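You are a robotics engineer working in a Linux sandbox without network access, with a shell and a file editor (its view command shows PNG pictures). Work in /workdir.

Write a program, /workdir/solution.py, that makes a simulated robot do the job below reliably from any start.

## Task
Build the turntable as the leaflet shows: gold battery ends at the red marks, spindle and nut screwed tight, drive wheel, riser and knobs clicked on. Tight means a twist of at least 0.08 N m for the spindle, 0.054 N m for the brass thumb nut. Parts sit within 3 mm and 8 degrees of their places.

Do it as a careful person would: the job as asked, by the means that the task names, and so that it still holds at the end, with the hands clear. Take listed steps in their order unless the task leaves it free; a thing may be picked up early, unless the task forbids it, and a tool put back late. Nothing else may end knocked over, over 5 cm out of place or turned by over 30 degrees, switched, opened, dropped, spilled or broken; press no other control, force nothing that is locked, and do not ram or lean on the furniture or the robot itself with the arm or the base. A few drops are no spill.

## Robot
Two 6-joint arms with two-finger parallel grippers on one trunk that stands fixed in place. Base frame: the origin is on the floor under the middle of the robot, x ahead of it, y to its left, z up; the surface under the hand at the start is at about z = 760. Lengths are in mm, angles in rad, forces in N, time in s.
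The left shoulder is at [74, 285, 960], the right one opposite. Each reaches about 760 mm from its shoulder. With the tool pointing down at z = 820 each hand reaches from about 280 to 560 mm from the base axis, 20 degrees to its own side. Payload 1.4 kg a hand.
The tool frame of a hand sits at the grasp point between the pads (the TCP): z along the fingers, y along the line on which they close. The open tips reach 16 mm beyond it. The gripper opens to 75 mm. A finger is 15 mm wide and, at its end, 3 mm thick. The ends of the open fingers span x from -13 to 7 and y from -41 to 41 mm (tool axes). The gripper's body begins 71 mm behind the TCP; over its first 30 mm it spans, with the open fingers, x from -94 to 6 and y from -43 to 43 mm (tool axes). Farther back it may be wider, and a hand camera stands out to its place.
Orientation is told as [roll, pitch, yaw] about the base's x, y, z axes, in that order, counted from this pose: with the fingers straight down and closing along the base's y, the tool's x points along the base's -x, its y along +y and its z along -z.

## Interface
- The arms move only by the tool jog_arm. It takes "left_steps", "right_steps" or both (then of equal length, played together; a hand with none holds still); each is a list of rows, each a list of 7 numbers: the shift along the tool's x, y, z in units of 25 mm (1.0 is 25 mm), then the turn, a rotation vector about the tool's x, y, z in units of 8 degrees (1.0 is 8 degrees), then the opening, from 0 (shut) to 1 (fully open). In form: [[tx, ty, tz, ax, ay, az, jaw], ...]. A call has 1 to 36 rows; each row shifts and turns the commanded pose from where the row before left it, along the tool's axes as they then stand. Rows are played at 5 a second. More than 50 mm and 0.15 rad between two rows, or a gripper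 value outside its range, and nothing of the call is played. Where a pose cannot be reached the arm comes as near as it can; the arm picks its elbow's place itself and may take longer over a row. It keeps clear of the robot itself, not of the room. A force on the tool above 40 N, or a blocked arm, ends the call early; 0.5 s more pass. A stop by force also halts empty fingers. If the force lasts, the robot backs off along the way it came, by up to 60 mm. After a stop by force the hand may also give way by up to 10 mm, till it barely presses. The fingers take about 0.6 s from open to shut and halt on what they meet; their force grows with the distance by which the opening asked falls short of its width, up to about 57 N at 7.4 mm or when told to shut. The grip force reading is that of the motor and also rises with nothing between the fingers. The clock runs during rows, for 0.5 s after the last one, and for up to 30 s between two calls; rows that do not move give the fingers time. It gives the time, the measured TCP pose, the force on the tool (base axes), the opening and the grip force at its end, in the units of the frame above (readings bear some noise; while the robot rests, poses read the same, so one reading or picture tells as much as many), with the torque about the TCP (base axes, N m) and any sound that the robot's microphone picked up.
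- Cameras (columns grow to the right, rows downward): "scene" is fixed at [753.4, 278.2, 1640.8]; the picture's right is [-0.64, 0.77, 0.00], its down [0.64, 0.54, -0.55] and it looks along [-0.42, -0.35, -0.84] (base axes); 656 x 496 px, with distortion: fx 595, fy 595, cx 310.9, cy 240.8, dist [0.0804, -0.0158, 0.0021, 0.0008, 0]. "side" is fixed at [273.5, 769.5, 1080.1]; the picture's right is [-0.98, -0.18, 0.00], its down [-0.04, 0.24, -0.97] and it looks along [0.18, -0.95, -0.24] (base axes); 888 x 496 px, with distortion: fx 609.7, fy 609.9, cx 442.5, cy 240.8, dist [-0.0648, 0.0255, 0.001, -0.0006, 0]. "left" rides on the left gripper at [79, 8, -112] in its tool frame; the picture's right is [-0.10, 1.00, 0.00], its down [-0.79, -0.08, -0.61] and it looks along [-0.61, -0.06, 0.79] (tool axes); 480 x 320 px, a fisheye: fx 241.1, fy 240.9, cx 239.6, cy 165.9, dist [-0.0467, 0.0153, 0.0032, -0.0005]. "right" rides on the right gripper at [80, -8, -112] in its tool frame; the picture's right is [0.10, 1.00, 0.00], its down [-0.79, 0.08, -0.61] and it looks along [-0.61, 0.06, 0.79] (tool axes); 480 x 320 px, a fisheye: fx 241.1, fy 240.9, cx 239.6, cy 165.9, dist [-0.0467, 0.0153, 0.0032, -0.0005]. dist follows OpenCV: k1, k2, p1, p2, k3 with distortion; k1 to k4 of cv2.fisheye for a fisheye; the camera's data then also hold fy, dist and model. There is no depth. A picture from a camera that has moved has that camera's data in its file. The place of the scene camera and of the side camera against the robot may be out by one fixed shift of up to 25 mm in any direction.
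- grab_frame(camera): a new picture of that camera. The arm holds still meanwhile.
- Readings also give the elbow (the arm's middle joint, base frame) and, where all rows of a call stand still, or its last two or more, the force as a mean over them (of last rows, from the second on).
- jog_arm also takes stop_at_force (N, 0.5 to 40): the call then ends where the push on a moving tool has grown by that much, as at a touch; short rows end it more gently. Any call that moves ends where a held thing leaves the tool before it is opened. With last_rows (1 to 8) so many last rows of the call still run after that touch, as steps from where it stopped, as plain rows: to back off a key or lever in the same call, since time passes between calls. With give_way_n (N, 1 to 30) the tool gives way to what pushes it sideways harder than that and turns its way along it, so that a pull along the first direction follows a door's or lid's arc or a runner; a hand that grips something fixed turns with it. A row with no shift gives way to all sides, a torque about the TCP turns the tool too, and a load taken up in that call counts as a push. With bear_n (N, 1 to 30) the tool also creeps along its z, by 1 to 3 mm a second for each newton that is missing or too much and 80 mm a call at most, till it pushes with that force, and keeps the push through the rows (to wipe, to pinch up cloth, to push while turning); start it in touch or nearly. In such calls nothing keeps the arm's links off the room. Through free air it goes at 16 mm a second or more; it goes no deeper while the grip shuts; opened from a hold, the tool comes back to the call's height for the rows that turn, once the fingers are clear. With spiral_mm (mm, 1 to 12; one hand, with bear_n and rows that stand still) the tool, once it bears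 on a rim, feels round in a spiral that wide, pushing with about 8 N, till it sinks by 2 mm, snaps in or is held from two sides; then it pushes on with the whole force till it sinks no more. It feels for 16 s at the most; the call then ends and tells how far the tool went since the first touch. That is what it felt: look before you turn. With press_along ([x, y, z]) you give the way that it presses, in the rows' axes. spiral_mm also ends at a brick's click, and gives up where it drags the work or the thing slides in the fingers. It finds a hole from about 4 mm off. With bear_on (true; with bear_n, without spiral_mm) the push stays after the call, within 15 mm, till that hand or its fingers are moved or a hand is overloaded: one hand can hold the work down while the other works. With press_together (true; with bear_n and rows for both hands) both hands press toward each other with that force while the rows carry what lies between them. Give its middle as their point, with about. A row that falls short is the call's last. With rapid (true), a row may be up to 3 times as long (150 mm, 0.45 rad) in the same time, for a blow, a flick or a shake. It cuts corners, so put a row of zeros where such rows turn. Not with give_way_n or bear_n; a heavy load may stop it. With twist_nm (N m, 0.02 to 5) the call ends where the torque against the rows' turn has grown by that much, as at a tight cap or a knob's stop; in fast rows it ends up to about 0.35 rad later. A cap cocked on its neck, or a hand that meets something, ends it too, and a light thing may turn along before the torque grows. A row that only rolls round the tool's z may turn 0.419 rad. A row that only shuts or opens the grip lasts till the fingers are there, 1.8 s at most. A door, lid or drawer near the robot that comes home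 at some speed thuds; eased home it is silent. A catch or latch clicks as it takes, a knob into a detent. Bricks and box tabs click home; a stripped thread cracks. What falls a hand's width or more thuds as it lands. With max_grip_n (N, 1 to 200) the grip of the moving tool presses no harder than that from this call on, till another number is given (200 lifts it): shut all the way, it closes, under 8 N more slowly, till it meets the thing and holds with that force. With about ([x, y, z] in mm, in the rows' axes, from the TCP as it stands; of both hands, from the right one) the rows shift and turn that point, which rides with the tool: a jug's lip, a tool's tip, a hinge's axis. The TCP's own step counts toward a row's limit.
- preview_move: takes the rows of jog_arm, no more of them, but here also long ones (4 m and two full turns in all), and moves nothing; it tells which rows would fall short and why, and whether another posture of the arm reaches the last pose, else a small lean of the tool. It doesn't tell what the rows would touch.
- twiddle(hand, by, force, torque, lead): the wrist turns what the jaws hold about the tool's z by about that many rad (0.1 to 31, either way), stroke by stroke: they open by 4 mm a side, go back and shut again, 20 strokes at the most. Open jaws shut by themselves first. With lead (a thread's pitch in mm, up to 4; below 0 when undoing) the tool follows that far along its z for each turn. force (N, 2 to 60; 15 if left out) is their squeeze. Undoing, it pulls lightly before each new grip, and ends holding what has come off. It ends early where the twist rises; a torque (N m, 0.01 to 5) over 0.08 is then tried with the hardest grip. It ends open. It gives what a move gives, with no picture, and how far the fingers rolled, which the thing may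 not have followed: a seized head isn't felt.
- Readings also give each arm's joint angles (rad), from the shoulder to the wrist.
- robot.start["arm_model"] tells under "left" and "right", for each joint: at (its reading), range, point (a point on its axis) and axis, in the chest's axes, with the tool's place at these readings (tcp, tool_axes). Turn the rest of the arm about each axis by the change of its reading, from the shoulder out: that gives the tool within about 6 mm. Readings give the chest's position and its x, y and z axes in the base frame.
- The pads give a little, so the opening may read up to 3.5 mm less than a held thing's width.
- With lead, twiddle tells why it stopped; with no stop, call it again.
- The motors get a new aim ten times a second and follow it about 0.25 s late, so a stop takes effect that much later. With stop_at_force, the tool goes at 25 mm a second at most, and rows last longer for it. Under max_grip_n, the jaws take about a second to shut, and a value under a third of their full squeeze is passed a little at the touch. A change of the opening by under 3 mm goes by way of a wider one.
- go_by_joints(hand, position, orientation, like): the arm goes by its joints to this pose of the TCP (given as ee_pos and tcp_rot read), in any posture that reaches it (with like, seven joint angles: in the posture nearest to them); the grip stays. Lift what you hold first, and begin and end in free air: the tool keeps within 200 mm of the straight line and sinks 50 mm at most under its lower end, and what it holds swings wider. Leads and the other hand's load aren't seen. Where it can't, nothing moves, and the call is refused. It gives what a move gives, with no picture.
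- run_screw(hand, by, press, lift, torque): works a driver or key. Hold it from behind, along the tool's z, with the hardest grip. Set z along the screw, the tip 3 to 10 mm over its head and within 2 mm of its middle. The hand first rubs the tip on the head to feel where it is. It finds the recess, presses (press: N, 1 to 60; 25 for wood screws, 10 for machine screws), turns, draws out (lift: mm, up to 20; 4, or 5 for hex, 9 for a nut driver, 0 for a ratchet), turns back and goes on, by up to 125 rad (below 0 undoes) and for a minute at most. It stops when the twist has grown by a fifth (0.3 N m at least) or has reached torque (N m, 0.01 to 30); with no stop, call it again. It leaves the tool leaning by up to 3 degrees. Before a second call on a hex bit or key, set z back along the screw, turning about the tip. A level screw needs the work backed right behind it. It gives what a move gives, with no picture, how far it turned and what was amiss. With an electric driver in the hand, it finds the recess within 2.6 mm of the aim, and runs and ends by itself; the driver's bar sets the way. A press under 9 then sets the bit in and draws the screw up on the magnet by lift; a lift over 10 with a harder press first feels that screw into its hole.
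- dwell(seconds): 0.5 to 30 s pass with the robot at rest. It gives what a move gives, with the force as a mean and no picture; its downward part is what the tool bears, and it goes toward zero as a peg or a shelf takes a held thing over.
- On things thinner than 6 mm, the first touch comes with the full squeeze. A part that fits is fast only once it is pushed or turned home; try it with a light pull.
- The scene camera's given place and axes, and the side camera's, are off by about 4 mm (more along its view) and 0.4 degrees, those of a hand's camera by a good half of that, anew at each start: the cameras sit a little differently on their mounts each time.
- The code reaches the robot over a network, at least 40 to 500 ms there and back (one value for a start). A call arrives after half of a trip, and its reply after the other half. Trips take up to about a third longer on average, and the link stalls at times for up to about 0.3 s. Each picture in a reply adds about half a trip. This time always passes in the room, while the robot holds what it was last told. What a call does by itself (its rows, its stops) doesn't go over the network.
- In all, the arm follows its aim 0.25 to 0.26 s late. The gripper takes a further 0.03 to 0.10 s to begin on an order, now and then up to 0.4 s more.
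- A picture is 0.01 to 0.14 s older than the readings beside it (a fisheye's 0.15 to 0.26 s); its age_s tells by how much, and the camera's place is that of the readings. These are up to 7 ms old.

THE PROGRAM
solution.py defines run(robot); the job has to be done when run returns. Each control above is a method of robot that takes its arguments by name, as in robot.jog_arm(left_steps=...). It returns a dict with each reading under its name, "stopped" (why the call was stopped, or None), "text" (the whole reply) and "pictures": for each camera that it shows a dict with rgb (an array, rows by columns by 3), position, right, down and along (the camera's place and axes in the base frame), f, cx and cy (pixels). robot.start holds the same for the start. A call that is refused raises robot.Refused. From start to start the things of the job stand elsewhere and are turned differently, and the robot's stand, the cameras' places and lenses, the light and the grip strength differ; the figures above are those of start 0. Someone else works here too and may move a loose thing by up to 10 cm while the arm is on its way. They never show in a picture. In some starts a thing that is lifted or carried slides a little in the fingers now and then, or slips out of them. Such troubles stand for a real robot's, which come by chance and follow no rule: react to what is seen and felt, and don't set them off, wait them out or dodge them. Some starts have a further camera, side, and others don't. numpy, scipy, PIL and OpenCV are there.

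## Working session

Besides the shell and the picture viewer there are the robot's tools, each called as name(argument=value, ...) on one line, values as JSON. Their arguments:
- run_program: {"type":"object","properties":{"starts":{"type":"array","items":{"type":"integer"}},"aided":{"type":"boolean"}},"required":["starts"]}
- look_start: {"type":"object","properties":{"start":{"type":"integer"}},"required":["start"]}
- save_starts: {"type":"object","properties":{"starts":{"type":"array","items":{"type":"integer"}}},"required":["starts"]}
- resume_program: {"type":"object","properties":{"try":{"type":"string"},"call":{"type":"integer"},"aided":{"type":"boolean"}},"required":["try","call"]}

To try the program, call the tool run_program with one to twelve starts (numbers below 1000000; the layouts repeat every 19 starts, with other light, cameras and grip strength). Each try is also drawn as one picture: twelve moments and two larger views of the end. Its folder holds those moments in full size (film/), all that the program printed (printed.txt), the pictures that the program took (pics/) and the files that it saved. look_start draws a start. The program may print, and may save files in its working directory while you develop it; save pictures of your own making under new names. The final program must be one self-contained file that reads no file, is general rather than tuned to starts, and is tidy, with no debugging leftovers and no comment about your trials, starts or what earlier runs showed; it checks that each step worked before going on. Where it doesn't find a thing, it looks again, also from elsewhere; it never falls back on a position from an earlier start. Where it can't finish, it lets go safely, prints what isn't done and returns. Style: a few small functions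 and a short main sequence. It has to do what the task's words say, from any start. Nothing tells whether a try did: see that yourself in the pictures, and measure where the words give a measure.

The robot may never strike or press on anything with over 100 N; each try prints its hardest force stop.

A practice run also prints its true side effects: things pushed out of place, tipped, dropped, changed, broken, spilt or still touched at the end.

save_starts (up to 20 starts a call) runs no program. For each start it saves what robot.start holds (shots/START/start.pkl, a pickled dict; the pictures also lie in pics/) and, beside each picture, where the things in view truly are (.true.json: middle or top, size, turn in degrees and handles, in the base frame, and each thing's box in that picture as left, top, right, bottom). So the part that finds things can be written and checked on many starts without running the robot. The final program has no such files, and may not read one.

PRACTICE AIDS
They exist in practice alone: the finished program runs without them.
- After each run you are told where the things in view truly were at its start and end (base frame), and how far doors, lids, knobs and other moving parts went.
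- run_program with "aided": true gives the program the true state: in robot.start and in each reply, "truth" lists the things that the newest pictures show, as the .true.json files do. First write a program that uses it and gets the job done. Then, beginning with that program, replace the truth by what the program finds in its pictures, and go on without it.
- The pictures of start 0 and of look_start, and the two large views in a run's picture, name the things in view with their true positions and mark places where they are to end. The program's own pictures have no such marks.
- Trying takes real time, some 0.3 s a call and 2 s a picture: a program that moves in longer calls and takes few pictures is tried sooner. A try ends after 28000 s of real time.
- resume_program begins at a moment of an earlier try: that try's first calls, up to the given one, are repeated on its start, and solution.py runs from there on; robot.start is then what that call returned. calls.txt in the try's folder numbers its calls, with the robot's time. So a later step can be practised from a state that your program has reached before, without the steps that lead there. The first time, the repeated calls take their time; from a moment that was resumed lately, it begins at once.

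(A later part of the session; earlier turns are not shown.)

```bash
cd /workdir && cat src/a_geometry.py src/b_vision.py
```

```text
import functools
import itertools

import cv2
import numpy as np
from scipy.linalg import block_diag
from scipy.sparse.csgraph import dijkstra
from scipy.spatial import ConvexHull
from scipy.spatial.transform import Rotation

X, Y, Z = np.eye(3)


# ---------------------------------------------------------------- poses

def pose(place=(0, 0, 0), turn=(0, 0, 0)):
    """A 4x4 pose from a place and either a rotation vector or a rotation matrix."""
    result = np.eye(4)
    result[:3, :3] = turn if np.ndim(turn) == 2 else cv2.Rodrigues(np.array(turn, float))[0]
    result[:3, 3] = place
    return result


def poses(places, turns):
    """Many poses from places and rotation vectors."""
    result = np.tile(np.eye(4), (len(turns), 1, 1))
    result[:, :3, :3], result[:, :3, 3] = Rotation.from_rotvec(turns).as_matrix(), places
    return result


def spin(axis, degrees):
    return pose(turn=np.asarray(axis) * np.radians(degrees))


def raised(frame, height):
    return pose(height * Z) @ frame


def inverse(frame):
    return pose(-frame[:3, 3] @ frame[:3, :3], frame[:3, :3].T)


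def apply(frame, points):
    return np.asarray(points, float) @ frame[:3, :3].T + frame[:3, 3]


def turn_of(frame):
    return Rotation.from_matrix(frame[:3, :3]).as_rotvec()


def nudged(frame, twist):
    """The frame shifted by twist[:3] and turned about its own origin by twist[3:]."""
    return pose(frame[:3, 3] + twist[:3], pose(turn=twist[3:])[:3, :3] @ frame[:3, :3])


def twist_between(start, end):
    return np.r_[end[:3, 3] - start[:3, 3], turn_of(end[:3, :3] @ start[:3, :3].T)]


def shifts_within(x, y, z, step):
    """Pure shifts on a grid that reaches so far to either side."""
    places = np.stack(np.meshgrid(*(np.arange(-(far // step), far // step + 1) * step for far in (x, y, z))), -1)
    return poses(places.reshape(-1, 3), np.zeros((places.size // 3, 3)))


def unit(vectors):
    return vectors / (np.linalg.norm(vectors, axis=-1, keepdims=True) + 1e-12)


# ---------------------------------------------------------------- solids

class Block:
    """The convex hull of some corners."""

    def __init__(self, corners, colour):
        self.corners, self.colour = np.array(corners, float), colour
        hull = ConvexHull(self.corners)
        self.planes = np.unique(hull.equations.round(7), axis=0)
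        self.centre = self.corners.mean(0)
        self.radius = np.linalg.norm(self.corners - self.centre, axis=1).max()
        points, tangents = [], []
        creases = {tuple(sorted(set(hull.simplices[i]) & set(hull.simplices[j])))
                   for i, others in enumerate(hull.neighbors) for j in others
                   if hull.equations[i, :3] @ hull.equations[j, :3] < 0.9999}
        for a, b in self.corners[sorted(creases)]:
            count = int(np.linalg.norm(b - a) + 1.37)
            points.append(a + np.outer(np.arange(count) + 0.5, b - a) / count)
            tangents.append(np.tile(unit(b - a), (count, 1)))
        self.points, self.tangents = np.vstack(points), np.vstack(tangents)

    def outline(self, eye):
        return self.points, self.tangents

    def hit(self, eye, rays):
        """How far each ray runs from the eye to the solid; infinite where it misses."""
        slope = rays @ self.planes[:, :3].T + 1e-12
        reach = -(self.planes[:, :3] @ eye + self.planes[:, 3]) / slope
        enter = np.where(slope < 0, reach, 0).max(1)
        leave = np.where(slope > 0, reach, np.inf).min(1)
        return np.where(enter < leave, enter, np.inf)

    def distance(self, points):
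        return (points @ self.planes[:, :3].T + self.planes[:, 3]).max(1)


class Tube:
    """A cylinder along z through the point (x, y), with an optional bore."""

    def __init__(self, outer, bottom, top, colour, bore=0.0, x=0.0, y=0.0):
        self.outer, self.bore, self.colour = outer, bore, colour
        self.half = (top - bottom) / 2
        self.centre = np.array([x, y, (top + bottom) / 2])
        self.radius = np.hypot(outer, self.half)
        points, tangents = [], []
        for radius in filter(None, (outer, bore)):
            angles = np.linspace(0, 2 * np.pi, int(6 * radius + 8.37), endpoint=False)
            ring = np.c_[np.cos(angles), np.sin(angles), 0 * angles]
            points += [self.centre + radius * ring + side * self.half * Z for side in (1, -1)]
            tangents += [np.cross(Z, ring)] * 2
        self.points, self.tangents = np.vstack(points), np.vstack(tangents)

    def outline(self, eye):
        away = eye - self.centre
        spread = np.arccos(min(1.0, self.outer / np.hypot(*away[:2])))
        count = int(2 * self.half + 1.37)
        heights = np.outer((2 * np.arange(count) + 1) / count - 1, self.half * Z)
        flanks = [self.centre + heights + self.outer * np.array([np.cos(angle), np.sin(angle), 0])
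                  for angle in np.arctan2(away[1], away[0]) + np.array([spread, -spread])]
        return np.vstack([self.points, *flanks]), np.vstack([self.tangents, np.tile(Z, (2 * count, 1))])

    def hit(self, eye, rays):
        eye = eye - self.centre
        flat = rays[:, 0] ** 2 + rays[:, 1] ** 2 + 1e-12
        nearest = -(rays[:, :2] @ eye[:2]) / flat

        def chord(radius):
            return np.sqrt(np.maximum(nearest ** 2 - (eye[:2] @ eye[:2] - radius ** 2) / flat, 0))

        caps = (np.array([[self.half], [-self.half]]) - eye[2]) / (rays[:, 2] + 1e-12)
        wall, hole = chord(self.outer), chord(self.bore)
        enter = np.maximum(caps.min(0), nearest - wall)
        enter = np.where(abs(enter - nearest) < hole, nearest + hole, enter)
        return np.where((0 < enter) & (enter < np.minimum(caps.max(0), nearest + wall)), enter, np.inf)

    def distance(self, points):
        points = points - self.centre
        out = np.hypot(points[:, 0], points[:, 1])
        wall = np.maximum(out - self.outer, self.bore - out) if self.bore else out - self.outer
        return np.maximum(wall, abs(points[:, 2]) - self.half)


def box(xs, ys, zs, colour, frame=np.eye(4)):
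    return Block(apply(frame, [(x, y, z) for x in xs for y in ys for z in zs]), colour)


def span(middle, width):
    return middle - width / 2, middle + width / 2


class Thing:
    """Solids that move as one, on their own or riding on a carrier."""

    def __init__(self, name, solids, frame=np.eye(4)):
        self.name, self.solids, self.carrier, self.local = name, solids, None, frame
        self.centres = np.array([solid.centre for solid in solids])
        self.radii = np.array([solid.radius for solid in solids])

    @property
    def frame(self):
        return self.carrier.frame @ self.local if self.carrier else self.local

    @frame.setter
    def frame(self, frame):
        frame = inverse(self.carrier.frame) @ frame if self.carrier else frame
        self.local = pose(frame[:3, 3], turn_of(frame))

    def ride_on(self, carrier):
        frame, self.carrier = self.frame, carrier
        self.frame = frame


def clearance(thing, frame, others, enough=15.0):
    """About how near a thing at that frame comes to the others, up to `enough`."""
    for other in others:
        relative = inverse(other.frame) @ frame
        apart = np.linalg.norm(apply(relative, thing.centres)[:, None] - other.centres, axis=2)
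        for solid, near in zip(thing.solids, apart - thing.radii[:, None] - other.radii < enough):
            if near.any():
                points, back = apply(relative, solid.points[::3]), inverse(relative)
                for index in np.flatnonzero(near & (solid.distance(apply(back, other.centres)) < other.radii + enough)):
                    facing = other.solids[index]
                    enough = min(enough, facing.distance(points).min(), solid.distance(apply(back, facing.points[::4])).min())
    return enough


def trace(things, eye, rays):
    """Depth and colour of what each ray meets first; rays that meet nothing get the table's colour."""
    depth, colour = np.full(len(rays), np.inf), np.tile(TABLE, (len(rays), 1))
    for thing in things:
        own_eye, own_rays = apply(inverse(thing.frame), eye), rays @ thing.frame[:3, :3]
        for solid in thing.solids:
            towards = solid.centre - own_eye
            margin = towards @ towards - solid.radius ** 2
            near = np.flatnonzero(own_rays @ towards > (np.sqrt(margin) if margin > 0 else -np.inf))
            if len(near):
                reach = solid.hit(own_eye, own_rays[near])
                first = reach < depth[near]
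                depth[near[first]], colour[near[first]] = reach[first], solid.colour
    return depth, colour


# Red, green, blue and how far the brightness depends on what the surface mirrors.
TABLE, GREEN, WOOD = (122, 106, 86, 0.), (72, 112, 88, 0.), (150, 120, 78, 0.)
WHITE, BLACK, SLATE, GREY = (185, 185, 182, 0.), (32, 32, 34, 0.), (58, 58, 66, 0.), (72, 73, 78, 0.)
RED, ORANGE, YELLOW = (165, 40, 40, 0.), (165, 75, 28, .5), (195, 158, 38, 0.)
BLUE, PINE, GILT = (45, 85, 170, 0.), (18, 70, 32, 0.), (75, 80, 35, 0.)
BRASS, STEEL = (160, 118, 25, .5), (130, 130, 130, 1.)
from a_geometry import *


# ---------------------------------------------------------------- pictures

class Picture:
    """A camera picture with its lens; `frame` is where the camera is believed to have been."""

    def __init__(self, data):
        self.focal = np.array([data["f"], data.get("fy", data["f"])])
        self.middle = np.array([data["cx"], data["cy"]])
        self.fisheye = data.get("model") == "fisheye"
        self.bend = np.array(data.get("dist", np.zeros(5)), float)
        axes = Rotation.from_matrix(np.transpose([data["right"], data["down"], data["along"]]))
        self.frame = self.told = pose(data["position"], axes.as_matrix())
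        self.rgb = np.asarray(data["rgb"], np.float32)
        self.smooth = cv2.GaussianBlur(self.rgb, (0, 0), 0.6)
        self.blind, self.blurred = np.zeros(self.rgb.shape[:2], np.uint8), {}

    def pixels(self, points):
        x, y, z = np.moveaxis(apply(inverse(self.frame), points), -1, 0)
        k = self.bend
        if self.fisheye:
            out = np.hypot(x, y) + 1e-9
            angle = np.arctan2(out, z)
            scale = angle * np.polyval([*k[::-1], 1], angle ** 2) / out
            return np.stack([x * scale, y * scale], -1) * self.focal + self.middle
        x, y = x / np.maximum(z, 1), y / np.maximum(z, 1)
        out = np.minimum(x * x + y * y, 1.5)
        scale = np.polyval([k[4], k[1], k[0], 1], out) + 2 * (k[2] * y + k[3] * x)
        return np.stack([x * scale + k[3] * out, y * scale + k[2] * out], -1) * self.focal + self.middle

    def shows(self, pixels):
        height, width = self.blind.shape
        column = np.clip(np.rint(pixels[..., 0]), 0, width - 1).astype(int)
        row = np.clip(np.rint(pixels[..., 1]), 0, height - 1).astype(int)
        inside = (column > 2) & (column < width - 3) & (row > 2) & (row < height - 3)
        if self.fisheye:
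            inside &= np.hypot(column - width / 2, row - height / 2) < 0.49 * width
        return inside & (self.blind[row, column] == 0)

    def sample(self, pixels, image=None, method=cv2.INTER_CUBIC):
        """Colours at a two-dimensional array of pixel positions."""
        return cv2.remap(self.smooth if image is None else image, pixels.astype(np.float32), None,
                         method, borderMode=cv2.BORDER_REPLICATE)

    def slopes(self, blur):
        if blur not in self.blurred:
            image = cv2.GaussianBlur(self.rgb, (0, 0), blur)
            self.blurred[blur] = cv2.Sobel(image, -1, 1, 0) / 8, cv2.Sobel(image, -1, 0, 1) / 8
        return self.blurred[blur]

    def cover(self, thing):
        """Leave out what this thing hides."""
        for solid in thing.solids:
            corners = self.pixels(apply(thing.frame, solid.points[::2]))
            cv2.fillConvexPoly(self.blind, cv2.convexHull(np.rint(corners).astype(np.int32)), 1)
        self.blind = cv2.dilate(self.blind, np.ones((7, 7), np.uint8))


class Edges:
    """Points on those edges of `things` that a picture should show, with the step in colour across each."""

    def __init__(self, picture, things, others=(), spacing=2.0):
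        self.picture, self.things = picture, list(things)
        eye, everything = picture.frame[:3, 3], [*things, *others]
        outlines = [(number, *solid.outline(apply(inverse(thing.frame), eye)))
                    for number, thing in enumerate(things) for solid in thing.solids]
        self.owner = np.concatenate([np.full(len(points), number) for number, points, _ in outlines])
        self.local = np.vstack([np.stack([points, points + 0.1 * along], 1) for _, points, along in outlines])
        points, pixels, _ = self.lay()
        rays = unit(points[:, 0] - eye)
        across = np.cross(rays, unit(points[:, 1] - points[:, 0]))
        keep = np.flatnonzero(picture.shows(pixels) & (np.linalg.norm(across, axis=1) > 0.2))
        keep = keep[trace(everything, eye, rays[keep])[0] > np.linalg.norm(points[keep, 0] - eye, axis=1) - 0.3]
        sides = rays[keep] + np.multiply.outer([-1.2, -0.1, 0.1, 1.2], unit(across[keep])) / picture.focal[0]
        colours = trace(everything, eye, unit(sides).reshape(-1, 3))[1].reshape(4, len(keep), 4)
        steps = np.linalg.norm(np.diff(colours, axis=0), axis=2)
        clean = np.flatnonzero((steps[1] > 15) & (np.maximum(steps[0], steps[2]) < 0.5 * steps[1]))
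        clean = clean[np.unique(np.rint(pixels[keep[clean]] / spacing) @ (1, 4096), return_index=True)[1]]
        self.owner, self.local = self.owner[keep[clean]], self.local[keep[clean]]
        self.step = unit((colours[2] - colours[1])[clean, :3])
        self.shine = colours[1:3, clean, 3].max(0)

    def lay(self):
        """The edge points in the room (each with a neighbour along its edge), their pixels and pixel normals."""
        frames = np.array([thing.frame for thing in self.things])[self.owner]
        points = self.local @ frames[:, :3, :3].transpose(0, 2, 1) + frames[:, None, :3, 3]
        pixels = self.picture.pixels(points)
        return points, pixels[:, 0], unit((pixels[:, 1] - pixels[:, 0])[:, ::-1] * (-1, 1))

    def likeness(self, slopes):
        """How well colour slopes (points by samples by colours) agree with the expected steps."""
        size = np.linalg.norm(slopes, axis=-1)
        agreed = np.maximum(np.einsum("ijk,ik->ij", slopes, self.step), 0)
        return np.maximum(agreed ** 2 / (size + 1e-6), size * self.shine[:, None] ** 2)

    def measure(self, pixels, normals, reach):
        """Offset along the normal to the best edge within reach, and that edge's strength."""
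        offsets = np.arange(-reach - 1, reach + 1.01, 0.5)
        line = pixels[:, None] + offsets[:, None] * normals[:, None]
        aside = normals[:, None, ::-1] * (-0.6, 0.6)
        profile = (self.picture.sample(line + aside) + self.picture.sample(line - aside)) / 2
        score = self.likeness(profile[:, 2:] - profile[:, :-2])
        left, middle, right = score[:, :-2], score[:, 1:-1], score[:, 2:]
        offsets = offsets[2:-2]
        peaks = middle * ((middle >= left) & (middle > right))
        best = np.arange(len(pixels)), np.argmax(peaks * np.exp(-(offsets / reach) ** 2), axis=1)
        finer = 0.25 * (left[best] - right[best]) / (left[best] - 2 * middle[best] + right[best] - 1e-6)
        return offsets[best[1]] + np.clip(finer, -0.5, 0.5), peaks[best]

    def align(self, doubts, reaches=(5, 3, 2)):
        """Move the camera and the things in `doubts` (body: covariance of its pose) till the edges fit.

        Gives the covariances that remain, and notes in `found` which edge points the picture bears out."""
        self.found = np.zeros(len(self.owner), bool)
        if len(self.owner) < 8:
            return doubts
        priors = [body.frame for body in doubts]
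        spread, moved = block_diag(*doubts.values()), np.zeros(6 * len(doubts))
        for reach in reaches:
            points, pixels, normals = self.lay()
            offsets, strength = self.measure(pixels, normals, reach)
            shift = ((self.picture.pixels(points[:, :1] + np.eye(3) / 100) - pixels[:, None]) * normals[:, None]).sum(2)
            slopes = 100 * np.hstack([np.c_[shift, np.cross(points[:, 0] - body.frame[:3, 3], shift)]
                                      * self.carried_by(body)[:, None] for body in doubts])
            offsets = offsets + slopes @ moved
            for scale in (reach, reach / 2, reach / 4, reach / 4):
                weights = 4 * strength ** 2 / (strength ** 2 + 60) / (1 + ((offsets - slopes @ moved) / scale) ** 2) ** 2
                remaining = np.linalg.solve(np.eye(len(moved)) + spread @ (slopes.T * weights) @ slopes, spread)
                moved = remaining @ slopes.T @ (weights * offsets)
            for body, prior, twist in zip(doubts, priors, moved.reshape(-1, 6)):
                body.frame = nudged(prior, twist)
        self.found = (abs(offsets - slopes @ moved) < 0.9) & (strength > 3)
        return {body: remaining[6 * i:6 * i + 6, 6 * i:6 * i + 6] for i, body in enumerate(doubts)}

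    def carried_by(self, body):
        if body is self.picture:
            return np.full(len(self.owner), -1)
        return np.array([body in (thing, thing.carrier) for thing in self.things])[self.owner]

    def scores(self, motions, blur):
        """How well the edges match the blurred picture, from 0 to 1, after each of these motions."""
        if len(self.owner) < 8:
            return np.zeros(len(motions))
        if len(motions) > 1500:
            return np.concatenate([self.scores(half, blur) for half in np.array_split(motions, 2)])
        points, _, normals = self.lay()
        pixels = self.picture.pixels((motions[:, :3, :3] @ points[:, 0].T).transpose(2, 0, 1) + motions[:, :3, 3])
        slopes = sum(self.picture.sample(pixels, image, cv2.INTER_LINEAR) * normal[:, None, None].astype(np.float32)
                     for image, normal in zip(self.picture.slopes(blur), normals.T))
        strength = self.likeness(slopes) * self.picture.shows(pixels)
        return (strength / (strength + 8 / blur)).mean(0)

    def share(self, thing=None):
        """The part of a thing's edge points, or of all, that the last alignment found."""
        found = self.found if thing is None else self.found[self.carried_by(thing)]
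        return found.sum() / max(len(found), 12)


def doubt(shift, degrees):
    """A pose covariance from the likely shifts and turns, each one number or one for each axis."""
    return np.diag(np.r_[np.ones(3) * shift, np.ones(3) * np.radians(degrees)] ** 2)
```

```bash
cd /workdir && cat src/c_kit.py
```

```text
from b_vision import *


# ---------------------------------------------------------------- the kit

TABLE_TOP, MAT_TOP, FLOOR = 760, 9, 19
MAT_HALF = np.array([118.5, 348, 0])
LYING, DOWN = spin(Y, 90), spin(Y, 180)
TIP, PAD, OPEN = 16, 12 * Z, 75
ROLLER_STANDS = [pose((81.5, y, 22.5)) @ LYING for y in (-142, -198, -254, -310)]
BATTERY_STANDS = [pose((-72.7, y, 18.7)) @ LYING for y in (-141, -193)]
SPINDLE_STAND = pose((7.4, -252, 11))


def forks(frame, foot, top, apart, colour):
    """The two notched uprights that carry a roller's axle."""
    return [box(span(x, 2.6), ys, zs, colour, frame) for x in (apart, -apart) for ys, zs in
            (((-5.8, 5.8), (foot, top - 5.5)), ((2.7, 5.8), (top - 5.5, top)), ((-5.8, -2.7), (top - 5.5, top)))]


def cradle(x, y, foot, top, apart, colour):
    """The four ribs that hold a battery."""
    return [box(span(x + along, 5.5), span(y + aside, 2.6), (foot, top), colour)
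            for along in (18, -18) for aside in (apart, -apart)]


def make_room(frame):
    """The table and the leaflet's easel behind the mat."""
    easel = [(x + 0.55 * z, y, z) for x in (150, 300) for y in (-340, 340) for z in (0, 330)]
    return Thing("room", [box((-300, 300), (-600, 600), (-30, 0), TABLE), Block(easel, WHITE)], frame)


def make_stand():
    """The beam that carries the arms and their feet, from the point between the shoulders."""
    feet = [Tube(50, -98, 50, BLACK, y=y) for y in (300, -300)]
    return Thing("stand", [box((-100, 100), (-440, 440), (-180, -98), BLACK), *feet])


def make_mat(frame):
    solids = [box((-118.3, 116.9), span(0.4, 694.8), (8, MAT_TOP), GREEN),
              box((-118.9, 117.5), span(0.4, 696), (0, 8), WOOD),
              box(span(7.7, 12), span(-312, 47), (MAT_TOP, 18), WOOD),
              Tube(7.9, MAT_TOP, 22, WOOD, 4.1, *SPINDLE_STAND[:2, 3])]
    solids += [Tube(6, MAT_TOP, 17, WOOD, x=-92.2, y=y) for y in (140, 195)]
    for stand in ROLLER_STANDS:
        solids += forks(pose(stand[:3, 3] * (1, 1, 0)), MAT_TOP, 27, 7.5, WOOD)
    for stand in BATTERY_STANDS:
        solids += cradle(*stand[:2, 3], MAT_TOP, 17, 10, WOOD)
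    return Thing("mat", solids, frame)


def make_base(frame):
    solids = [Tube(85.8, 14.1, 28.9, WHITE, 82.8), Tube(83.8, 15, FLOOR, WHITE),
              box((-120, -84), (-47.9, 47.9), (14.1, 27.6), WHITE),
              Tube(10.7, FLOOR, 30.5, BRASS, 5), Tube(15.3, FLOOR, 24.8, BLACK, 12.4, x=60),
              box(span(-50, 9.6), span(0, 47.4), (FLOOR, 26.2), BLACK)]
    for side in (1, -1):
        solids += [Tube(5.3, FLOOR, FLOOR + 0.1, RED, x=-19 * side, y=54 * side),
                   Tube(2.7, 27.6, 38.1, STEEL, x=-101, y=24 * side), *cradle(0, 36 * side, FLOOR, 26.4, 9, BLACK)]
        solids += [box(span(x, 1), span(36 * side, 10), (FLOOR, 33.5), WHITE) for x in (26.2, -26.2)]
    for angle in (45, 135, 225, 315):
        solids += forks(spin(Z, angle) @ pose(58 * X), FLOOR, 39.8, 7.1, BLACK)
    return Thing("base", solids, frame)


class Part(Thing):
    """A part, built round its own z, with its `site` on the base and the `depth` by which it goes in there.

    It is gripped across `width`: a part that stands with the fingertips down to `grip` over its foot,
    a part that lies (`grip` is None) at its middle. It is pushed home with `push` N or screwed to `twist` N m."""

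    def __init__(self, name, solids, site, depth, width, grip=None, stand=None, push=4, twist=None):
        super().__init__(name, solids, None)
        self.site, self.depth, self.width, self.stand, self.push, self.twist = site, depth, width, stand, push, twist
        self.points, self.attitude = np.vstack([solid.points for solid in solids]), np.eye(4)
        turns = [spin(Z, angle) for angle in range(0, 360, 10)]
        grips = [self.grip_at(grip, angle) for angle in range(-180, 180, 5)]
        if name == "roller":
            turns += [turn @ DOWN for turn in turns]
        if name == "board":
            turns, grips = turns[:1], grips + [spin(Z, 180) @ each for each in grips]
        self.holds = np.array(turns) @ np.array(grips)[:, None]

    def grip_at(self, grip, angle):
        """The tool's pose on the part when it is tilted by this angle about the line between its pads."""
        aside = np.clip((45 - (45 - angle) % 90) / 11, -2.3, 2.3)
        tool = spin(Y, 180 - angle) @ pose(-PAD - aside * X)
        if grip is None:
            return tool
        corners = apply(tool, [(-6, 0, TIP), (6.5, 0, TIP)])[:, 2]
        return raised(tool, grip - corners.min() if abs(angle) <= 90 else self.points[:, 2].max() - grip - corners.max())

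    def attitudes(self):
        """The poses in which the part can rest on a flat ground, with its middle over the origin."""
        middle = (self.points[:, 2].min() + self.points[:, 2].max()) / 2 * Z
        tilts = [spin(Y, angle) @ pose(-middle) for angle in range(-1, 182)]
        heights = [-apply(tilt, self.points)[:, 2].min() for tilt in tilts]
        return [raised(tilts[i], heights[i]) for i in range(1, 182) if heights[i] < min(heights[i - 1], heights[i + 1])]


def make_parts():
    """The parts in the leaflet's order."""
    roller = [Tube(10.8, -4.1, 4.1, ORANGE), Tube(1.6, -13, 13, STEEL)]
    battery = [Tube(6.7, -24.2, 10.6, BLACK), Tube(6.7, 10.6, 24.2, BRASS)]
    board = [box(span(0, 1.6), span(0, 39.6), (0, 25), PINE), box((-4.2, 0), (-13.2, -4.8), (10, 21.5), BLUE),
             box((-2.4, 0), (3.5, 15), (11.2, 19.8), BLACK), box((-0.9, 0), (-17.3, 17.3), (0, 6), GILT)]
    motor = [Tube(11.7, 0, 5, RED), Tube(11.7, 5, 15.6, STEEL), Tube(1.3, 15.6, 25, STEEL)]
    wheel = [Tube(14.6, 0, 9.4, BLACK), Tube(9.9, 8, 9.5, YELLOW)]
    hexagon = Block([apply(spin(Z, angle), (11, 0, z)) for angle in range(0, 360, 60) for z in (10.7, 21)], STEEL)
    bearing = [Tube(10.8, 0, 7, STEEL, 4), Tube(9, 6, 7.1, RED, 6)]
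    platter = [Tube(78.7, 0, 13.6, SLATE), Tube(19.6, 13.6, 25.6, BLACK, 4.2)]
    riser = [Tube(24.5, 0, 35, WHITE), Tube(21.9, 30, 35.1, SLATE)]
    return [*(Part("roller", roller, spin(Z, angle) @ pose((58, 0, 37)) @ LYING, 14, 22, stand=stand)
              for angle, stand in zip((45, 135, 315, 225), ROLLER_STANDS)),
            *(Part("battery", battery, spin(Z, angle) @ pose((0, -36, 26)) @ LYING, 14.5, 14, stand=stand, push=8)
              for angle, stand in zip((180, 0), BATTERY_STANDS)),
            Part("board", board, pose((-50, 0, FLOOR)), 7, 40, 12, pose((7.5, -312, 11)), push=8),
            Part("motor", motor, pose((60, 0, FLOOR)), 6, 24, 8, push=8),
            Part("wheel", wheel, pose((60, 0, 35.5)), 8.5, 30, 2, push=15),
            Part("spindle", [hexagon, Tube(3.9, 0, 60, STEEL)], pose(19.8 * Z), 10.7, 8, 38, twist=0.08),
            Part("bearing", bearing, pose(41 * Z), 39, 22, 0.5, pose((-92.2, 140, 17))),
            Part("platter", platter, pose(38.4 * Z), 33, 40, 16),
            Part("washer", [Tube(9.8, 0, 4, BLUE, 4)], pose(64.2 * Z), 16, 20, 0.5, pose((-92.2, 195, 17))),
            Part("nut", [Tube(11.9, 0, 12, BRASS, 4.2)], pose(68 * Z), 12, 24, 3, twist=0.054),
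            *(Part("knob", [Tube(9.3, 0, 15, GREY)], pose((-101, y, 28)), 10, 19, 4, push=15) for y in (24, -24)),
            Part("riser", riser, pose(52 * Z), 12, 49, 18, push=15)]
```

```bash
cd /workdir && cat src/d_arm.py
```

```text
from c_kit import *


# ---------------------------------------------------------------- the arms

AXES = np.array([Z, Y, Y, Y, X, Z])
LINKS = np.array([(20, 0, 0), (0, 0, 264), (245, 0, 60), (0, 0, -74), (0, 0, 0), (-44, 0, -166.3)])
LOWEST, HIGHEST = np.radians([(-100, -15, -68, -175, -85, -115), (100, 115, 70, -5, 85, 115)])
STIFFNESS = np.array([80, 80, 80, 10, 10, 10]) * 1000.0
LAG = np.radians([0.3, 0.7, 0.45, 0.33, 0.33, 0.35])
TRIMMERS = [1, 3, 4]


def forward(joints):
    """The tool's pose, from the shoulder."""
    frame = np.eye(4)
    for axis, link, angle in zip(AXES, LINKS, joints):
        frame = frame @ pose(turn=axis * angle)
        frame[:3, 3] += frame[:3, :3] @ link
    return frame @ DOWN


def backward(frames):
    """The joint angles for tool poses from the shoulder; the elbow is stretched for those too far away."""
    axes = frames[..., :3, :3] @ DOWN[:3, :3]
    x, y, z = np.moveaxis(frames[..., :3, 3] - axes @ LINKS[5], -1, 0)
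    heading = np.arctan2(y, x)
    turned = (axes[..., 0, :] + 1j * axes[..., 1, :]) * np.exp(-1j * heading)[..., None]
    pitch = np.arctan2(turned.real[..., 2], axes[..., 2, 2])
    wrist = z + 1j * (np.hypot(x, y) - LINKS[0, 0]) - LINKS[3, 2] * np.exp(1j * pitch)
    upper, fore = LINKS[1, 2], LINKS[2, 2] + 1j * LINKS[2, 0]
    bend = np.arccos(np.clip((abs(wrist) ** 2 - upper ** 2 - abs(fore) ** 2) / (2 * upper * abs(fore)), -1, 1))
    shoulder, elbow = np.angle(wrist / (upper + abs(fore) * np.exp(1j * bend))), bend - np.angle(fore)
    return np.stack([heading, shoulder, elbow, pitch - shoulder - elbow, -np.arcsin(turned.imag[..., 2].clip(-1, 1)),
                     np.arctan2(turned.imag[..., 0], turned.imag[..., 1])], -1)


def rates(function, values):
    """The twist of a pose for a unit change in each of the values that it depends on."""
    frame = function(values)
    return np.transpose([twist_between(frame, function(values + step)) for step in np.eye(len(values)) * 1e-5]) / 1e-5


def strides(start, end, stride):
    """Into how many rows a move between two poses is to be cut."""
    twist = twist_between(start, end)
    return int(max(np.linalg.norm(twist[:3]) / stride, np.linalg.norm(twist[3:]) / 0.135)) + 1


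@functools.cache
def make_hand(gap, body=False):
    """The gripper at this opening, in the tool's axes: what its own camera sees of it, or its body with the camera."""
    cuts = [(TIP, 5.7, -6, 0, 2.7), (-8, 6.8, -25, 0.7, 6.5), (-18, 6.9, -33.5, 1.2, 9.5),
            (-45, 7.1, -58.5, 2.6, 20.7), (-62, 7.3, -78, 3.5, 26.5)]
    solids = [box((-100, 10), span(0, max(gap + 54, 84)), (-72, -62), BLACK), box((-94, 10), (-43, 43), (-100, -72), BLACK)]
    if body:
        solids += [Tube(32, -200, -100, BLACK, x=-44), box((-14, 70), (-12, 12), (-128, -116), BLACK),
                   Block([(x, y, z) for x, z in ((70, -122), (88, -104), (106, -122), (88, -140)) for y in (-21, 21)], BLACK)]
    else:
        solids += [Block([(x, side * (gap / 2 + y), z) for z, front, back, inner, outer in pair
                          for x in (front, back) for y in (inner, outer)], BLACK)
                   for side in (1, -1) for pair in zip(cuts, cuts[1:])]
    return Thing("hand", solids)


class Mishap(Exception):
    """A step did not go as it should."""


class Arm:
    """One arm. Its readings are off; `error` holds what its camera has shown about that: for each joint
    an offset, a play that changes as it moves and a sag that grows with its angle, and the shoulder's shift."""

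    PLAY = np.radians([0.08, 0.08, 0.1, 0.2, 0.2, 0.2])

    def __init__(self, robot, side):
        self.robot, self.side, self.sign = robot, side, 1 if side == "left" else -1
        self.shoulder = np.add(robot.start["chest position"], (60, 300 * self.sign, 0))
        self.home = backward(pose((215, 120 * self.sign, 70)) @ DOWN)
        self.error = np.zeros(21)
        self.doubt = np.diag(np.r_[np.radians([3, 1, 1, 4, 4, 4]), self.PLAY, [0.003] * 3, 0.02, 0.02, 0.003, 35, 35, 12] ** 2)
        self.note(robot.start)
        self.aim, self.seen_at, self.opening = self.joints, self.joints, OPEN
        self.mount = self.told_mount = inverse(self.frame) @ Picture(robot.start["pictures"][side]).told
        self.mount_twists = []

    def note(self, reply):
        turn = Rotation.from_euler("xyz", reply[f"{self.side}_tcp_rot"]).as_matrix()
        self.joints = backward(pose(reply[f"{self.side}_ee_pos"] - self.shoulder, turn) @ DOWN)
        self.force = np.array(reply.get(f"{self.side}_mean force", reply[f"{self.side}_wrist_force"]))
        self.gap, self.reply = reply[f"{self.side}_finger_gap"], reply

    # Where the tool truly is.

    @staticmethod
    def gearing(error):
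        leverage = np.eye(6)
        leverage[2, 1] = leverage[3, 1:3] = 1
        return np.eye(6) + error[12:18, None] * leverage

    def tool(self, joints, error=None):
        error = self.error if error is None else error
        return pose(self.shoulder + error[18:]) @ forward(self.gearing(error) @ joints + error[:6] + error[6:12])

    @property
    def frame(self):
        return self.tool(self.joints)

    def solve(self, frames):
        joints = backward(pose(-self.shoulder - self.error[18:]) @ frames)
        return (joints - self.error[:6] - self.error[6:12]) @ np.linalg.inv(self.gearing(self.error)).T

    def slack(self, frames):
        """By how many degrees the joints stay within their ranges at these tool poses."""
        joints = self.solve(frames)
        return np.degrees(np.minimum(joints - LOWEST, HIGHEST - joints).min(-1))

    # The hand's camera.

    def fit_mount(self, data):
        """Find how the camera sits on its mount from where it sees the fingers."""
        picture, hand = Picture(data), make_hand(round(self.gap))
        picture.frame, picture.blind[215:] = self.told_mount, 1
        shifts = shifts_within(8, 8, 8, 2)
        picture.frame = inverse(shifts[Edges(picture, [hand], spacing=4).scores(shifts, 1.5).argmax()]) @ picture.frame
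        edges = Edges(picture, [hand])
        edges.align({picture: doubt(2, 0.2)}, (4, 3, 2))
        if edges.share() > 0.6:
            self.mount_twists.append(twist_between(self.told_mount, picture.frame))
            self.mount = nudged(self.told_mount, np.median(self.mount_twists, axis=0))

    def picture(self):
        """A new picture, with the covariance of the pose it is believed to be taken from."""
        data = self.robot.grab_frame(camera=self.side)["pictures"][self.side]
        if self.opening == OPEN and len(self.mount_twists) < 7:
            self.fit_mount(data)
        picture = Picture(data)
        picture.frame = self.mount
        picture.cover(make_hand(round(self.gap)))
        kept = np.ones(21)
        kept[6:12] = 0.8 * np.exp(-2 * np.linalg.norm(self.joints - self.seen_at))
        self.error, self.doubt, self.seen_at = self.error * kept, self.doubt * np.outer(kept, kept), self.joints
        self.doubt[6:12, 6:12] += np.diag(self.PLAY ** 2 * (1 - kept[6] ** 2))
        picture.frame = self.frame @ self.mount
        self.slopes = rates(lambda error: self.tool(self.joints, error) @ self.mount, self.error)
        return picture, self.slopes @ self.doubt @ self.slopes.T

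    def learn(self, camera, before, after):
        """Take in that the last picture put the camera there and narrowed its covariance."""
        gain = self.doubt @ self.slopes.T @ np.linalg.inv(before)
        self.doubt = self.doubt - gain @ (before - after) @ gain.T
        for _ in range(3):
            self.error = self.error + gain @ twist_between(self.frame @ self.mount, camera)

    # Moving.

    def jump(self, joints):
        """Go by the joints to an aim that does not depend on the earlier ones."""
        frame = forward(joints)
        self.note(self.robot.go_by_joints(hand=self.side, position=(self.shoulder + frame[:3, 3]).tolist(),
                                          orientation=Rotation.from_matrix((frame @ DOWN)[:3, :3]).as_euler("xyz").tolist()))
        self.aim = joints

    def play(self, path, **options):
        """Aim at each of these joint angles in turn, five a second, with more in between where they are far apart."""
        aims = [self.aim]
        for aim in np.clip(path, LOWEST - 0.05, HIGHEST + 0.05):
            aims += list(np.linspace(aims[-1], aim, 1 + strides(forward(aims[-1]), forward(aim), 40))[1:])
        steps = [inverse(forward(start)) @ forward(end) for start, end in zip(aims, aims[1:])]
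        rows = [np.r_[step[:3, 3] / 25, np.degrees(turn_of(step)) / 8, self.opening / OPEN].tolist() for step in steps]
        for first in range(0, len(rows), 36):
            self.note(self.robot.jog_arm(**{f"{self.side}_steps": rows[first:first + 36]}, **options))
            trouble = self.reply["stopped"] or next((key for key in self.reply if "out of reach" in key), None)
            if trouble:
                self.jump(self.joints)
                raise Mishap(trouble)
        self.aim = aims[-1]

    def follow(self, path, force=0):
        """Take the joints along a path, each aimed ahead by the lag that its friction causes, pushing down with a force."""
        aims = path + LAG * np.clip(np.diff([self.joints, *path], axis=0) / np.radians(0.1), -1, 1)
        self.play(aims + [self.bend(joints, force) for joints in path] if force else aims)

    def line(self, start, end, stride=8):
        """Joint angles along the straight line between two tool poses."""
        parts = np.linspace(0, 1, 1 + strides(start, end, stride))[1:]
        return self.solve(np.array([nudged(start, part * twist_between(start, end)) for part in parts]))

    def glide(self, frame, stride=8):
        self.follow(self.line(self.frame, frame, stride))

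    def levers(self, point, joints=None):
        """How far a point of the tool moves for a unit turn of each joint."""
        return rates(lambda angles: self.tool(angles) @ pose(point), self.joints if joints is None else joints)[:3]

    def bend(self, joints, force):
        """How far the aim must lie beyond the joints for the pads to push straight down with this force."""
        return -force * self.levers(PAD, joints)[2] / STIFFNESS

    def settle(self, frame, point, upright, level):
        """Trim the shoulder and the wrist till a point of the tool is within so many mm of where `frame` has it."""
        stuck = np.zeros(6)
        for _ in range(14):
            levers, step, before = self.levers(point)[:, TRIMMERS], np.zeros(6), self.joints
            turns = np.linalg.solve(levers, apply(frame, point) - apply(self.frame, point))
            step[TRIMMERS] = turns * (abs(turns) * np.linalg.norm(levers, axis=0) > (upright, level, level))
            if not step.any() or stuck.max() > 3:
                return
            stuck *= np.sign(step) == np.sign(self.aim - before)
            self.play([np.where(step, before + step + np.sign(step) * LAG * (1 + 0.4 * stuck), self.aim)])
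            stuck += (self.joints - before) * np.sign(step) < abs(step) / 2

    def press(self, force):
        """Push straight down with this force from where the tool rests, and let up again."""
        rest, bend = self.joints, self.bend(self.joints, force)
        self.play(rest + np.outer([0.25, 0.5, 0.75, 1, 1, 1], bend))
        self.play(self.joints + np.outer([0.5, 0], bend))

    def open(self, gap):
        self.opening = min(gap, OPEN)
        self.play([self.aim], max_grip_n=200)

    def shut(self, force):
        self.opening = 0
        self.play([self.aim], max_grip_n=force)
```

```bash
cd /workdir && cat src/e_bench.py src/f_plan.py src/g_work.py
```

```text
from d_arm import *


# ---------------------------------------------------------------- finding things

SLIDING = doubt((1, 1, 0), (0, 0, 1))


def guess_mat(pictures):
    """The mat's rough pose: a green rectangle with the base on its middle."""
    cell, corner = 6, np.array([0, -800, TABLE_TOP + MAT_TOP])
    ground = corner + cell * np.stack([*np.indices((160, 267)), np.zeros((160, 267))], -1)
    votes = 0
    for picture in pictures:
        pixels = picture.pixels(ground)
        red, green, blue = np.moveaxis(picture.sample(pixels), -1, 0)
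        clear = picture.shows(pixels) & (green > 50)
        votes = votes + np.where((green > 1.15 * red) & (green > 1.05 * blue), 1, -0.5) * clear
    best = 0, None
    for angle in sorted(range(-40, 41, 4), key=abs):
        x, y = np.moveaxis((np.stack(np.indices((91, 141)), -1) - (45, 70)) * cell @ spin(Z, angle)[:2, :2], -1, 0)
        shape = 2.0 * ((abs(x) < 118) & (abs(y) < 348) & (np.hypot(x - 17, y) > 86)) - ((abs(x) < 150) & (abs(y) < 400))
        _, score, _, (column, row) = cv2.minMaxLoc(cv2.filter2D(votes, -1, shape, borderType=cv2.BORDER_CONSTANT))
        if score > best[0]:
            best = score, pose(ground[row, column] - MAT_TOP * Z) @ spin(Z, angle)
    return best[1]


class Bench:
    """What is known of the table: the arms, the mat, the base and the parts."""

    def __init__(self, robot, mat_frame):
        self.arms = [Arm(robot, side) for side in ("left", "right")]
        self.mat, self.base = make_mat(mat_frame), make_base(mat_frame @ pose(16.6 * X))
        self.room, self.stand = make_room(mat_frame), make_stand()
        self.parts = make_parts()
        for part in self.parts:
            if part.stand is not None:
                part.carrier, part.local = self.mat, part.stand

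    def things(self, *but):
        """All whose place is known and that is in no hand."""
        return [thing for thing in (self.mat, self.base, *self.parts)
                if thing.local is not None and thing.carrier not in self.arms and thing not in but]

    def obstacles(self, *but):
        left, right = (arm.shoulder + arm.error[18:] for arm in self.arms)
        self.stand.frame = pose((left + right) / 2, Z * np.arctan2(right[0] - left[0], left[1] - right[1]))
        return [self.room, self.stand, *self.things(*but)]

    def loads(self, arm):
        return [part for part in self.parts if part.carrier is arm]

    def look(self, arm):
        """A picture from the hand's camera, placed by the kit that it shows; corrects the arm and the base."""
        picture, before = arm.picture()
        camera, base = picture.frame, self.base.frame
        for picture.frame, self.base.frame in self.guesses(picture):
            Edges(picture, self.things(), self.loads(arm), 5).align({picture: 4 * before, self.base: 9 * SLIDING}, (9, 6, 4))
            edges = Edges(picture, self.things(), self.loads(arm))
            after = edges.align({picture: before, self.base: SLIDING})[picture]
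            if edges.share() > 0.42 and (edges.share(self.base) > 0.55 or edges.carried_by(self.base).sum() < 150):
                arm.learn(picture.frame, before, after)
                if edges.carried_by(self.base).sum() < 150:
                    self.base.frame = base
                return picture
        picture.frame, self.base.frame = camera, base
        raise Mishap("the kit is not where the picture should show it")

    def guesses(self, picture):
        """Where the camera and the base may be: as believed, or else with one moved so that the edges match best."""
        camera, base = picture.frame, self.base.frame
        yield camera, base
        picture.frame, self.base.frame = camera, base
        slides = base @ np.vstack([shifts_within(30, 30, 0, 3) @ spin(Z, angle) for angle in range(-30, 31, 3)]) @ inverse(base)
        slides = slides[np.argsort(-Edges(picture, [self.base], self.things(), 9).scores(slides, 2.5))]
        turns = camera @ poses(0, np.radians(shifts_within(15, 15, 7, 1)[:, :3, 3] * (1, 1, 2))) @ inverse(camera)
        turns = turns[np.argsort(-Edges(picture, self.things(), spacing=9).scores(turns, 2.5))]
        for turn, slide in zip(turns[:6], slides):
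            yield inverse(turn) @ camera, base
            yield camera, slide @ base

    def resting(self, part, attitude, places):
        """The part's poses at these places in the mat's axes: on the mat, beside it or leaning on its edge."""
        outward = (places - np.clip(places, -MAT_HALF, MAT_HALF)) * (1, 1, 0)
        beyond, radius = np.linalg.norm(outward, axis=1, keepdims=True), part.width / 2
        lean = MAT_TOP / (beyond + radius) * (beyond < radius - 1)
        return self.mat.frame @ poses(places * (1, 1, 0) + Z * lean * radius, np.cross(Z, unit(outward)) * lean) @ attitude

    def spot(self, picture, part):
        """Find just where a part rests that should be in the picture."""
        if part.carrier is None:
            place = apply(inverse(self.mat.frame), part.frame[:3, 3]) - part.attitude[:3, 3]
            round_part = part.attitude[2, 2] ** 2 > 0.99 and part.name != "spindle"
            attitudes = [spin(Z, angle) @ part.attitude for angle in ([0] if round_part else range(-30, 31, 10))]
            _, part.frame, part.attitude = max((self.match(picture, part, attitude, place, 12, 1.2, 1.2)
                                                for attitude in attitudes), key=lambda match: match[0])
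        edges = Edges(picture, [part], self.things(part), 1)
        edges.align({part: SLIDING}, (3, 2))
        return edges.share()

    def match(self, picture, part, attitude, place, reach, step, blur):
        """The best score and pose of a part that rests in this attitude near a place."""
        frames = self.resting(part, attitude, place + shifts_within(reach, reach, 0, step)[:, :3, 3])
        ghost = Thing(part.name, part.solids, frames[len(frames) // 2])
        scores = Edges(picture, [ghost], self.things(part)).scores(frames @ inverse(ghost.frame), blur)
        return scores.max(), frames[scores.argmax()], attitude

    def spot_in_hand(self, picture, part):
        """Find whether a held part has slid down between the pads or turned about them."""
        tool, believed = part.carrier.frame, part.frame
        ways = np.array([np.r_[2 * Z, 0, 0, 0],
                         np.r_[np.cross(tool[:3, 1], believed[:3, 3] - apply(tool, PAD)), tool[:3, 1]] / 20])
        shares = []
        for freedom, reaches in ((0, (2,)), (1, (7, 4)), (1, (3, 2))):
            edges = Edges(picture, [part], self.things(), 1)
            edges.align({part: freedom * ways.T @ ways}, reaches)
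            shares.append(edges.share())
        if shares[-1] < shares[0] + 0.2:
            part.frame = believed
        return max(shares)
from e_bench import *


# ---------------------------------------------------------------- planning

HOVER, MARGIN = 28, 12


def effort(arm, tools, lift):
    """How awkward the arm finds these tool poses and the same ones lifted; infinite where it cannot take them."""
    tilt = np.degrees(np.arccos(-tools[..., 2, 2].clip(-1, 1)))
    cost, down = np.full(tilt.shape, np.inf, np.float32), tilt < 62
    slack = np.minimum(arm.slack(tools[down]), arm.slack(raised(tools[down], lift)) + 4)
    cost[down] = np.where(slack > 3, 1 + (tilt[down] / 25) ** 2 + (15 / slack.clip(1)) ** 2, np.inf)
    return cost


def crowding(tool, gap, obstacles):
    """The cost of the hand's nearness to other things; infinite where it would meet them."""
    fingers = clearance(make_hand(gap), tool, obstacles, 5)
    body = clearance(make_hand(gap, True), tool, obstacles, 18) - 5
    return 2 / (fingers + 0.2) + 8 / body - 1 if min(fingers, body) > 0 else np.inf


def cheapest_route(bench, part, stops):
    """The cheapest way to take a part from the first stop to the second, set down at others between where that helps.

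    Gives the cost, and for the first leg the arm, the stop where it ends and the holds at both of its ends."""
    lifts = [HOVER, HOVER + part.depth] + [HOVER] * len(stops)
    costs = np.array([np.vstack([effort(arm, stop @ part.holds, lift) for arm in bench.arms]) for stop, lift in zip(stops, lifts)])
    if part.twist:
        costs[1] += 40 / np.isfinite(costs[1]).sum(1, keepdims=True).clip(1)
    checked, obstacles, grips = set(), bench.obstacles(part), len(part.holds)
    graph = np.zeros((len(stops) + 2 * grips,) * 2)
    while True:
        graph[:len(stops), len(stops):] = costs.min(2)
        total, after = dijkstra(graph, False, 1, True)
        if np.isinf(total[0]):
            return np.inf, None, None, None, None
        stop, visits = 0, []
        while stop != 1:
            grip, ends = after[stop] - len(stops), (stop, after[after[stop]])
            visits += [(end, grip, costs[end, grip].argmin()) for end in ends]
            stop = ends[1]
        holds = [part.holds[grip % grips, turn] for _, grip, turn in visits]
        if checked.issuperset(visits):
            return total[0], bench.arms[visits[0][1] // grips], visits[1][0], *holds[:2]
        for visit, hold in zip(visits, holds):
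            if visit not in checked:
                gap = part.width + (MARGIN // 2 if visit[0] == 1 else MARGIN)
                costs[visit] += crowding(stops[visit[0]] @ hold, gap, obstacles)
        checked.update(visits)


def free_places(bench, part):
    """Places on the mat near the base where there is room to set the part down."""
    places = sorted(shifts_within(90, 300, 0, 30)[:, :3, 3], key=np.linalg.norm)
    room = Thing("room", [Tube(max(part.radii) + 12, MAT_TOP + 2, 60, GREY)])
    free = (place for place in places if clearance(room, bench.mat.frame @ pose(place), bench.things(part), 1) > 0)
    return np.array(list(itertools.islice(free, 24)))


def plan_leg(bench, part):
    """The arm that takes the part next, its hold on it, the thing that the part goes to and its pose on that."""
    stops = [part.frame, bench.base.frame @ part.site]
    cost, arm, end, hold, last_hold = cheapest_route(bench, part, stops)
    if cost > 14:
        places = free_places(bench, part)
        for attitude in part.attitudes():
            if abs(attitude[2, 2] - part.site[2, 2]) < 0.1 or (abs(attitude[2, 2]) < 0.2 and part.frame[2, 2] < 0.5):
                for angle in range(0, 360, 360 if attitude[2, 2] > 0.9 else 45):
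                    stops += list(bench.resting(part, spin(Z, angle) @ attitude, places))
        cost, arm, end, hold, last_hold = cheapest_route(bench, part, stops[:2 if part.name == "board" else None])
    if np.isinf(cost):
        raise Mishap("no hand can take it to its place")
    target = bench.base if end == 1 else bench.mat
    return arm, hold, target, inverse(target.frame) @ stops[end] @ last_hold @ inverse(hold)


def room_at(bench, arm, tool, obstacles, enough):
    """How near the hand and its load come to anything with the tool at this pose."""
    gap = round(max(arm.gap, arm.opening))
    for thing in (make_hand(gap), make_hand(gap, True), *bench.loads(arm)):
        enough = clearance(thing, tool @ thing.local, obstacles, enough)
    return enough


def travel(bench, arm, frame):
    """Take the tool to a pose on the flattest arch that keeps the hand and its load clear."""
    obstacles, joints, ways = bench.obstacles(), arm.solve(frame), []
    count = max(strides(arm.frame, frame, 22), int(abs(joints - arm.joints).max() / 0.12) + 1)
    direct = np.array([arm.tool(each) for each in np.linspace(arm.joints, joints, count + 1)])
    arch = np.minimum(1, 0.4 + np.minimum(np.arange(count + 1), np.arange(count, -1, -1)) / 5)
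    for up, ahead in ((0, 0), (20, 0), (45, 0), (45, -50), (45, 50), (90, 0), (90, 80), (150, 0)):
        path = np.clip(arm.solve(poses(np.outer(arch, (ahead, 0, up)), 0 * direct[:, 0, :3]) @ direct), LOWEST, HIGHEST)
        room = 12
        for each in path[1:-1]:
            room = room_at(bench, arm, arm.tool(each), obstacles, room)
        ways.append((room, [*path, joints] if up else path[1:]))
        if room == 12:
            break
    arm.follow(np.array(max(ways, key=lambda way: way[0])[1]))
from f_plan import *


# ---------------------------------------------------------------- handling

def pick(bench, arm, part, hold):
    arm.opening = part.width + MARGIN
    travel(bench, arm, raised(part.frame @ hold, HOVER))
    before = part.frame
    if bench.spot(bench.look(arm), part) < 0.4:
        raise Mishap("it is not where it was seen")
    if part.name == "spindle":
        hold = pose(turn=Z * turn_of(inverse(part.frame) @ before)) @ hold
    arm.glide(raised(part.frame @ hold, 1))
    arm.settle(part.frame @ hold, PAD, 1.0, 0.9)
    arm.shut(25)
    if abs(arm.gap - part.width + 1.5) > 4:
        raise Mishap("the fingers missed it")
    bench.spot(bench.look(arm), part)
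    part.ride_on(arm)
    part.local = nudged(inverse(hold), twist_between(inverse(hold), part.local) * (1, 0, 1, 0, 1, 0))
    arm.glide(raised(arm.frame, HOVER))


def approach(arm, part, frame):
    """Bring the held part to 3 mm over a pose, from where the shoulder alone lowers it onto that."""
    tool, foot = frame @ inverse(part.local), part.local[:3, 3]
    joints = arm.solve(tool)
    joints[1] += 4 / arm.levers(foot)[2, 1]
    arm.glide(arm.tool(joints))
    arm.settle(arm.tool(joints), foot, 1.5, 2)


def insert(bench, arm, part, target, seat):
    depth = part.depth if target is bench.base else 0
    stop = depth if part.twist else 0
    travel(bench, arm, raised(target.frame @ seat @ inverse(part.local), depth + 20))
    bench.spot_in_hand(bench.look(arm), part)
    for attempt in range(5):
        approach(arm, part, raised(target.frame @ seat, depth))
        bench.spot_in_hand(bench.look(arm), part)
        home, foot = target.frame @ seat @ inverse(part.local), part.local[:3, 3]
        arm.settle(raised(home, depth), foot, np.inf, 0.45)
        height = (part.frame - raised(target.frame @ seat, depth))[2, 3]
        entered = arm.joints - np.eye(6)[1] * (height + 2) / arm.levers(foot)[2, 1]
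        start = raised(home, depth - 2)
        arm.follow(np.vstack([np.linspace(arm.joints, entered, 4)[1:],
                              entered + arm.line(start, raised(home, stop - 3), 4) - arm.solve(start)]))
        left = (part.frame - target.frame @ seat)[2, 3] - stop
        note("entered", part, attempt, left)
        if left < 3:
            return
        arm.glide(raised(arm.frame, depth - stop - left + 5))
    raise Mishap("it does not go in")


def swing(bench, arm, part, hold):
    """The turns about the part's axis, in degrees and clockwise, that the hand can go through with this hold."""
    obstacles, angles = bench.obstacles(part), [0]
    for step in (10, -10) * 16:
        angle = max(angles) + step if step > 0 else min(angles) + step
        tool = part.frame @ spin(Z, angle) @ hold
        if len(angles) < 17 and arm.slack(tool) > 5 and crowding(tool, part.width + MARGIN, obstacles) < 2:
            angles.append(angle)
    return max(angles), min(angles)


def screw(bench, arm, part, seat):
    hold, angle = inverse(part.local), 0
    first, last = swing(bench, arm, part, hold)
    note("swing", first, last)
    tight = 0

    def arc(start, end, height):
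        return arm.solve(np.array([raised(bench.base.frame @ seat, height) @ spin(Z, each) @ hold
                                   for each in np.linspace(start, end, 2 + abs(end - start) // 7)]))

    for stroke in range(40):
        height = (part.frame - bench.base.frame @ seat)[2, 3]
        path = arc(angle, last, height)
        arm.follow(np.vstack([path, path[-1:], path[-1:]]), 5)
        torque = arm.reply[arm.side + "_wrist_torque"][2]
        note("stroke", stroke, (part.frame - bench.base.frame @ seat)[2, 3], torque, arm.force, np.degrees(arm.aim - arm.joints))
        arm.play([arm.joints])
        bench.look(arm)
        height = (part.frame - bench.base.frame @ seat)[2, 3]
        truth(bench, arm, part)
        tight += abs(torque) > 0.12
        if tight > 1:
            return
        arm.open(part.width + MARGIN)
        arm.follow(arc(last, first, height))
        arm.settle(raised(bench.base.frame @ seat, height) @ spin(Z, first) @ hold, PAD, 1.5, 1.5)
        arm.shut(25 if part.name == "spindle" else 8)
        angle = first


def truth(*what):
    pass


def release(bench, arm, part, target, seat):
    arm.open(part.width + MARGIN / 2)
    if target is bench.base:
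        part.carrier, part.local = target, seat
    else:
        part.carrier, part.local = None, target.frame @ seat
        part.attitude = pose((seat[2, 3] - MAT_TOP) * Z, seat[:3, :3])
    arm.glide(raised(arm.frame, HOVER))
    return bench.spot(bench.look(arm), part)


def fit(bench, part):
    while part.carrier is not bench.base:
        arm, hold, target, seat = plan_leg(bench, part)
        for other in bench.arms:
            if other is not arm and abs(other.joints - other.home).max() > 0.1:
                travel(bench, other, other.tool(other.home))
        pick(bench, arm, part, hold)
        insert(bench, arm, part, target, seat)
        arm.press(part.push if target is bench.base else 1)
        if part.twist and target is bench.base:
            screw(bench, arm, part, seat)
        release(bench, arm, part, target, seat)


def note(*what):
    pass
```

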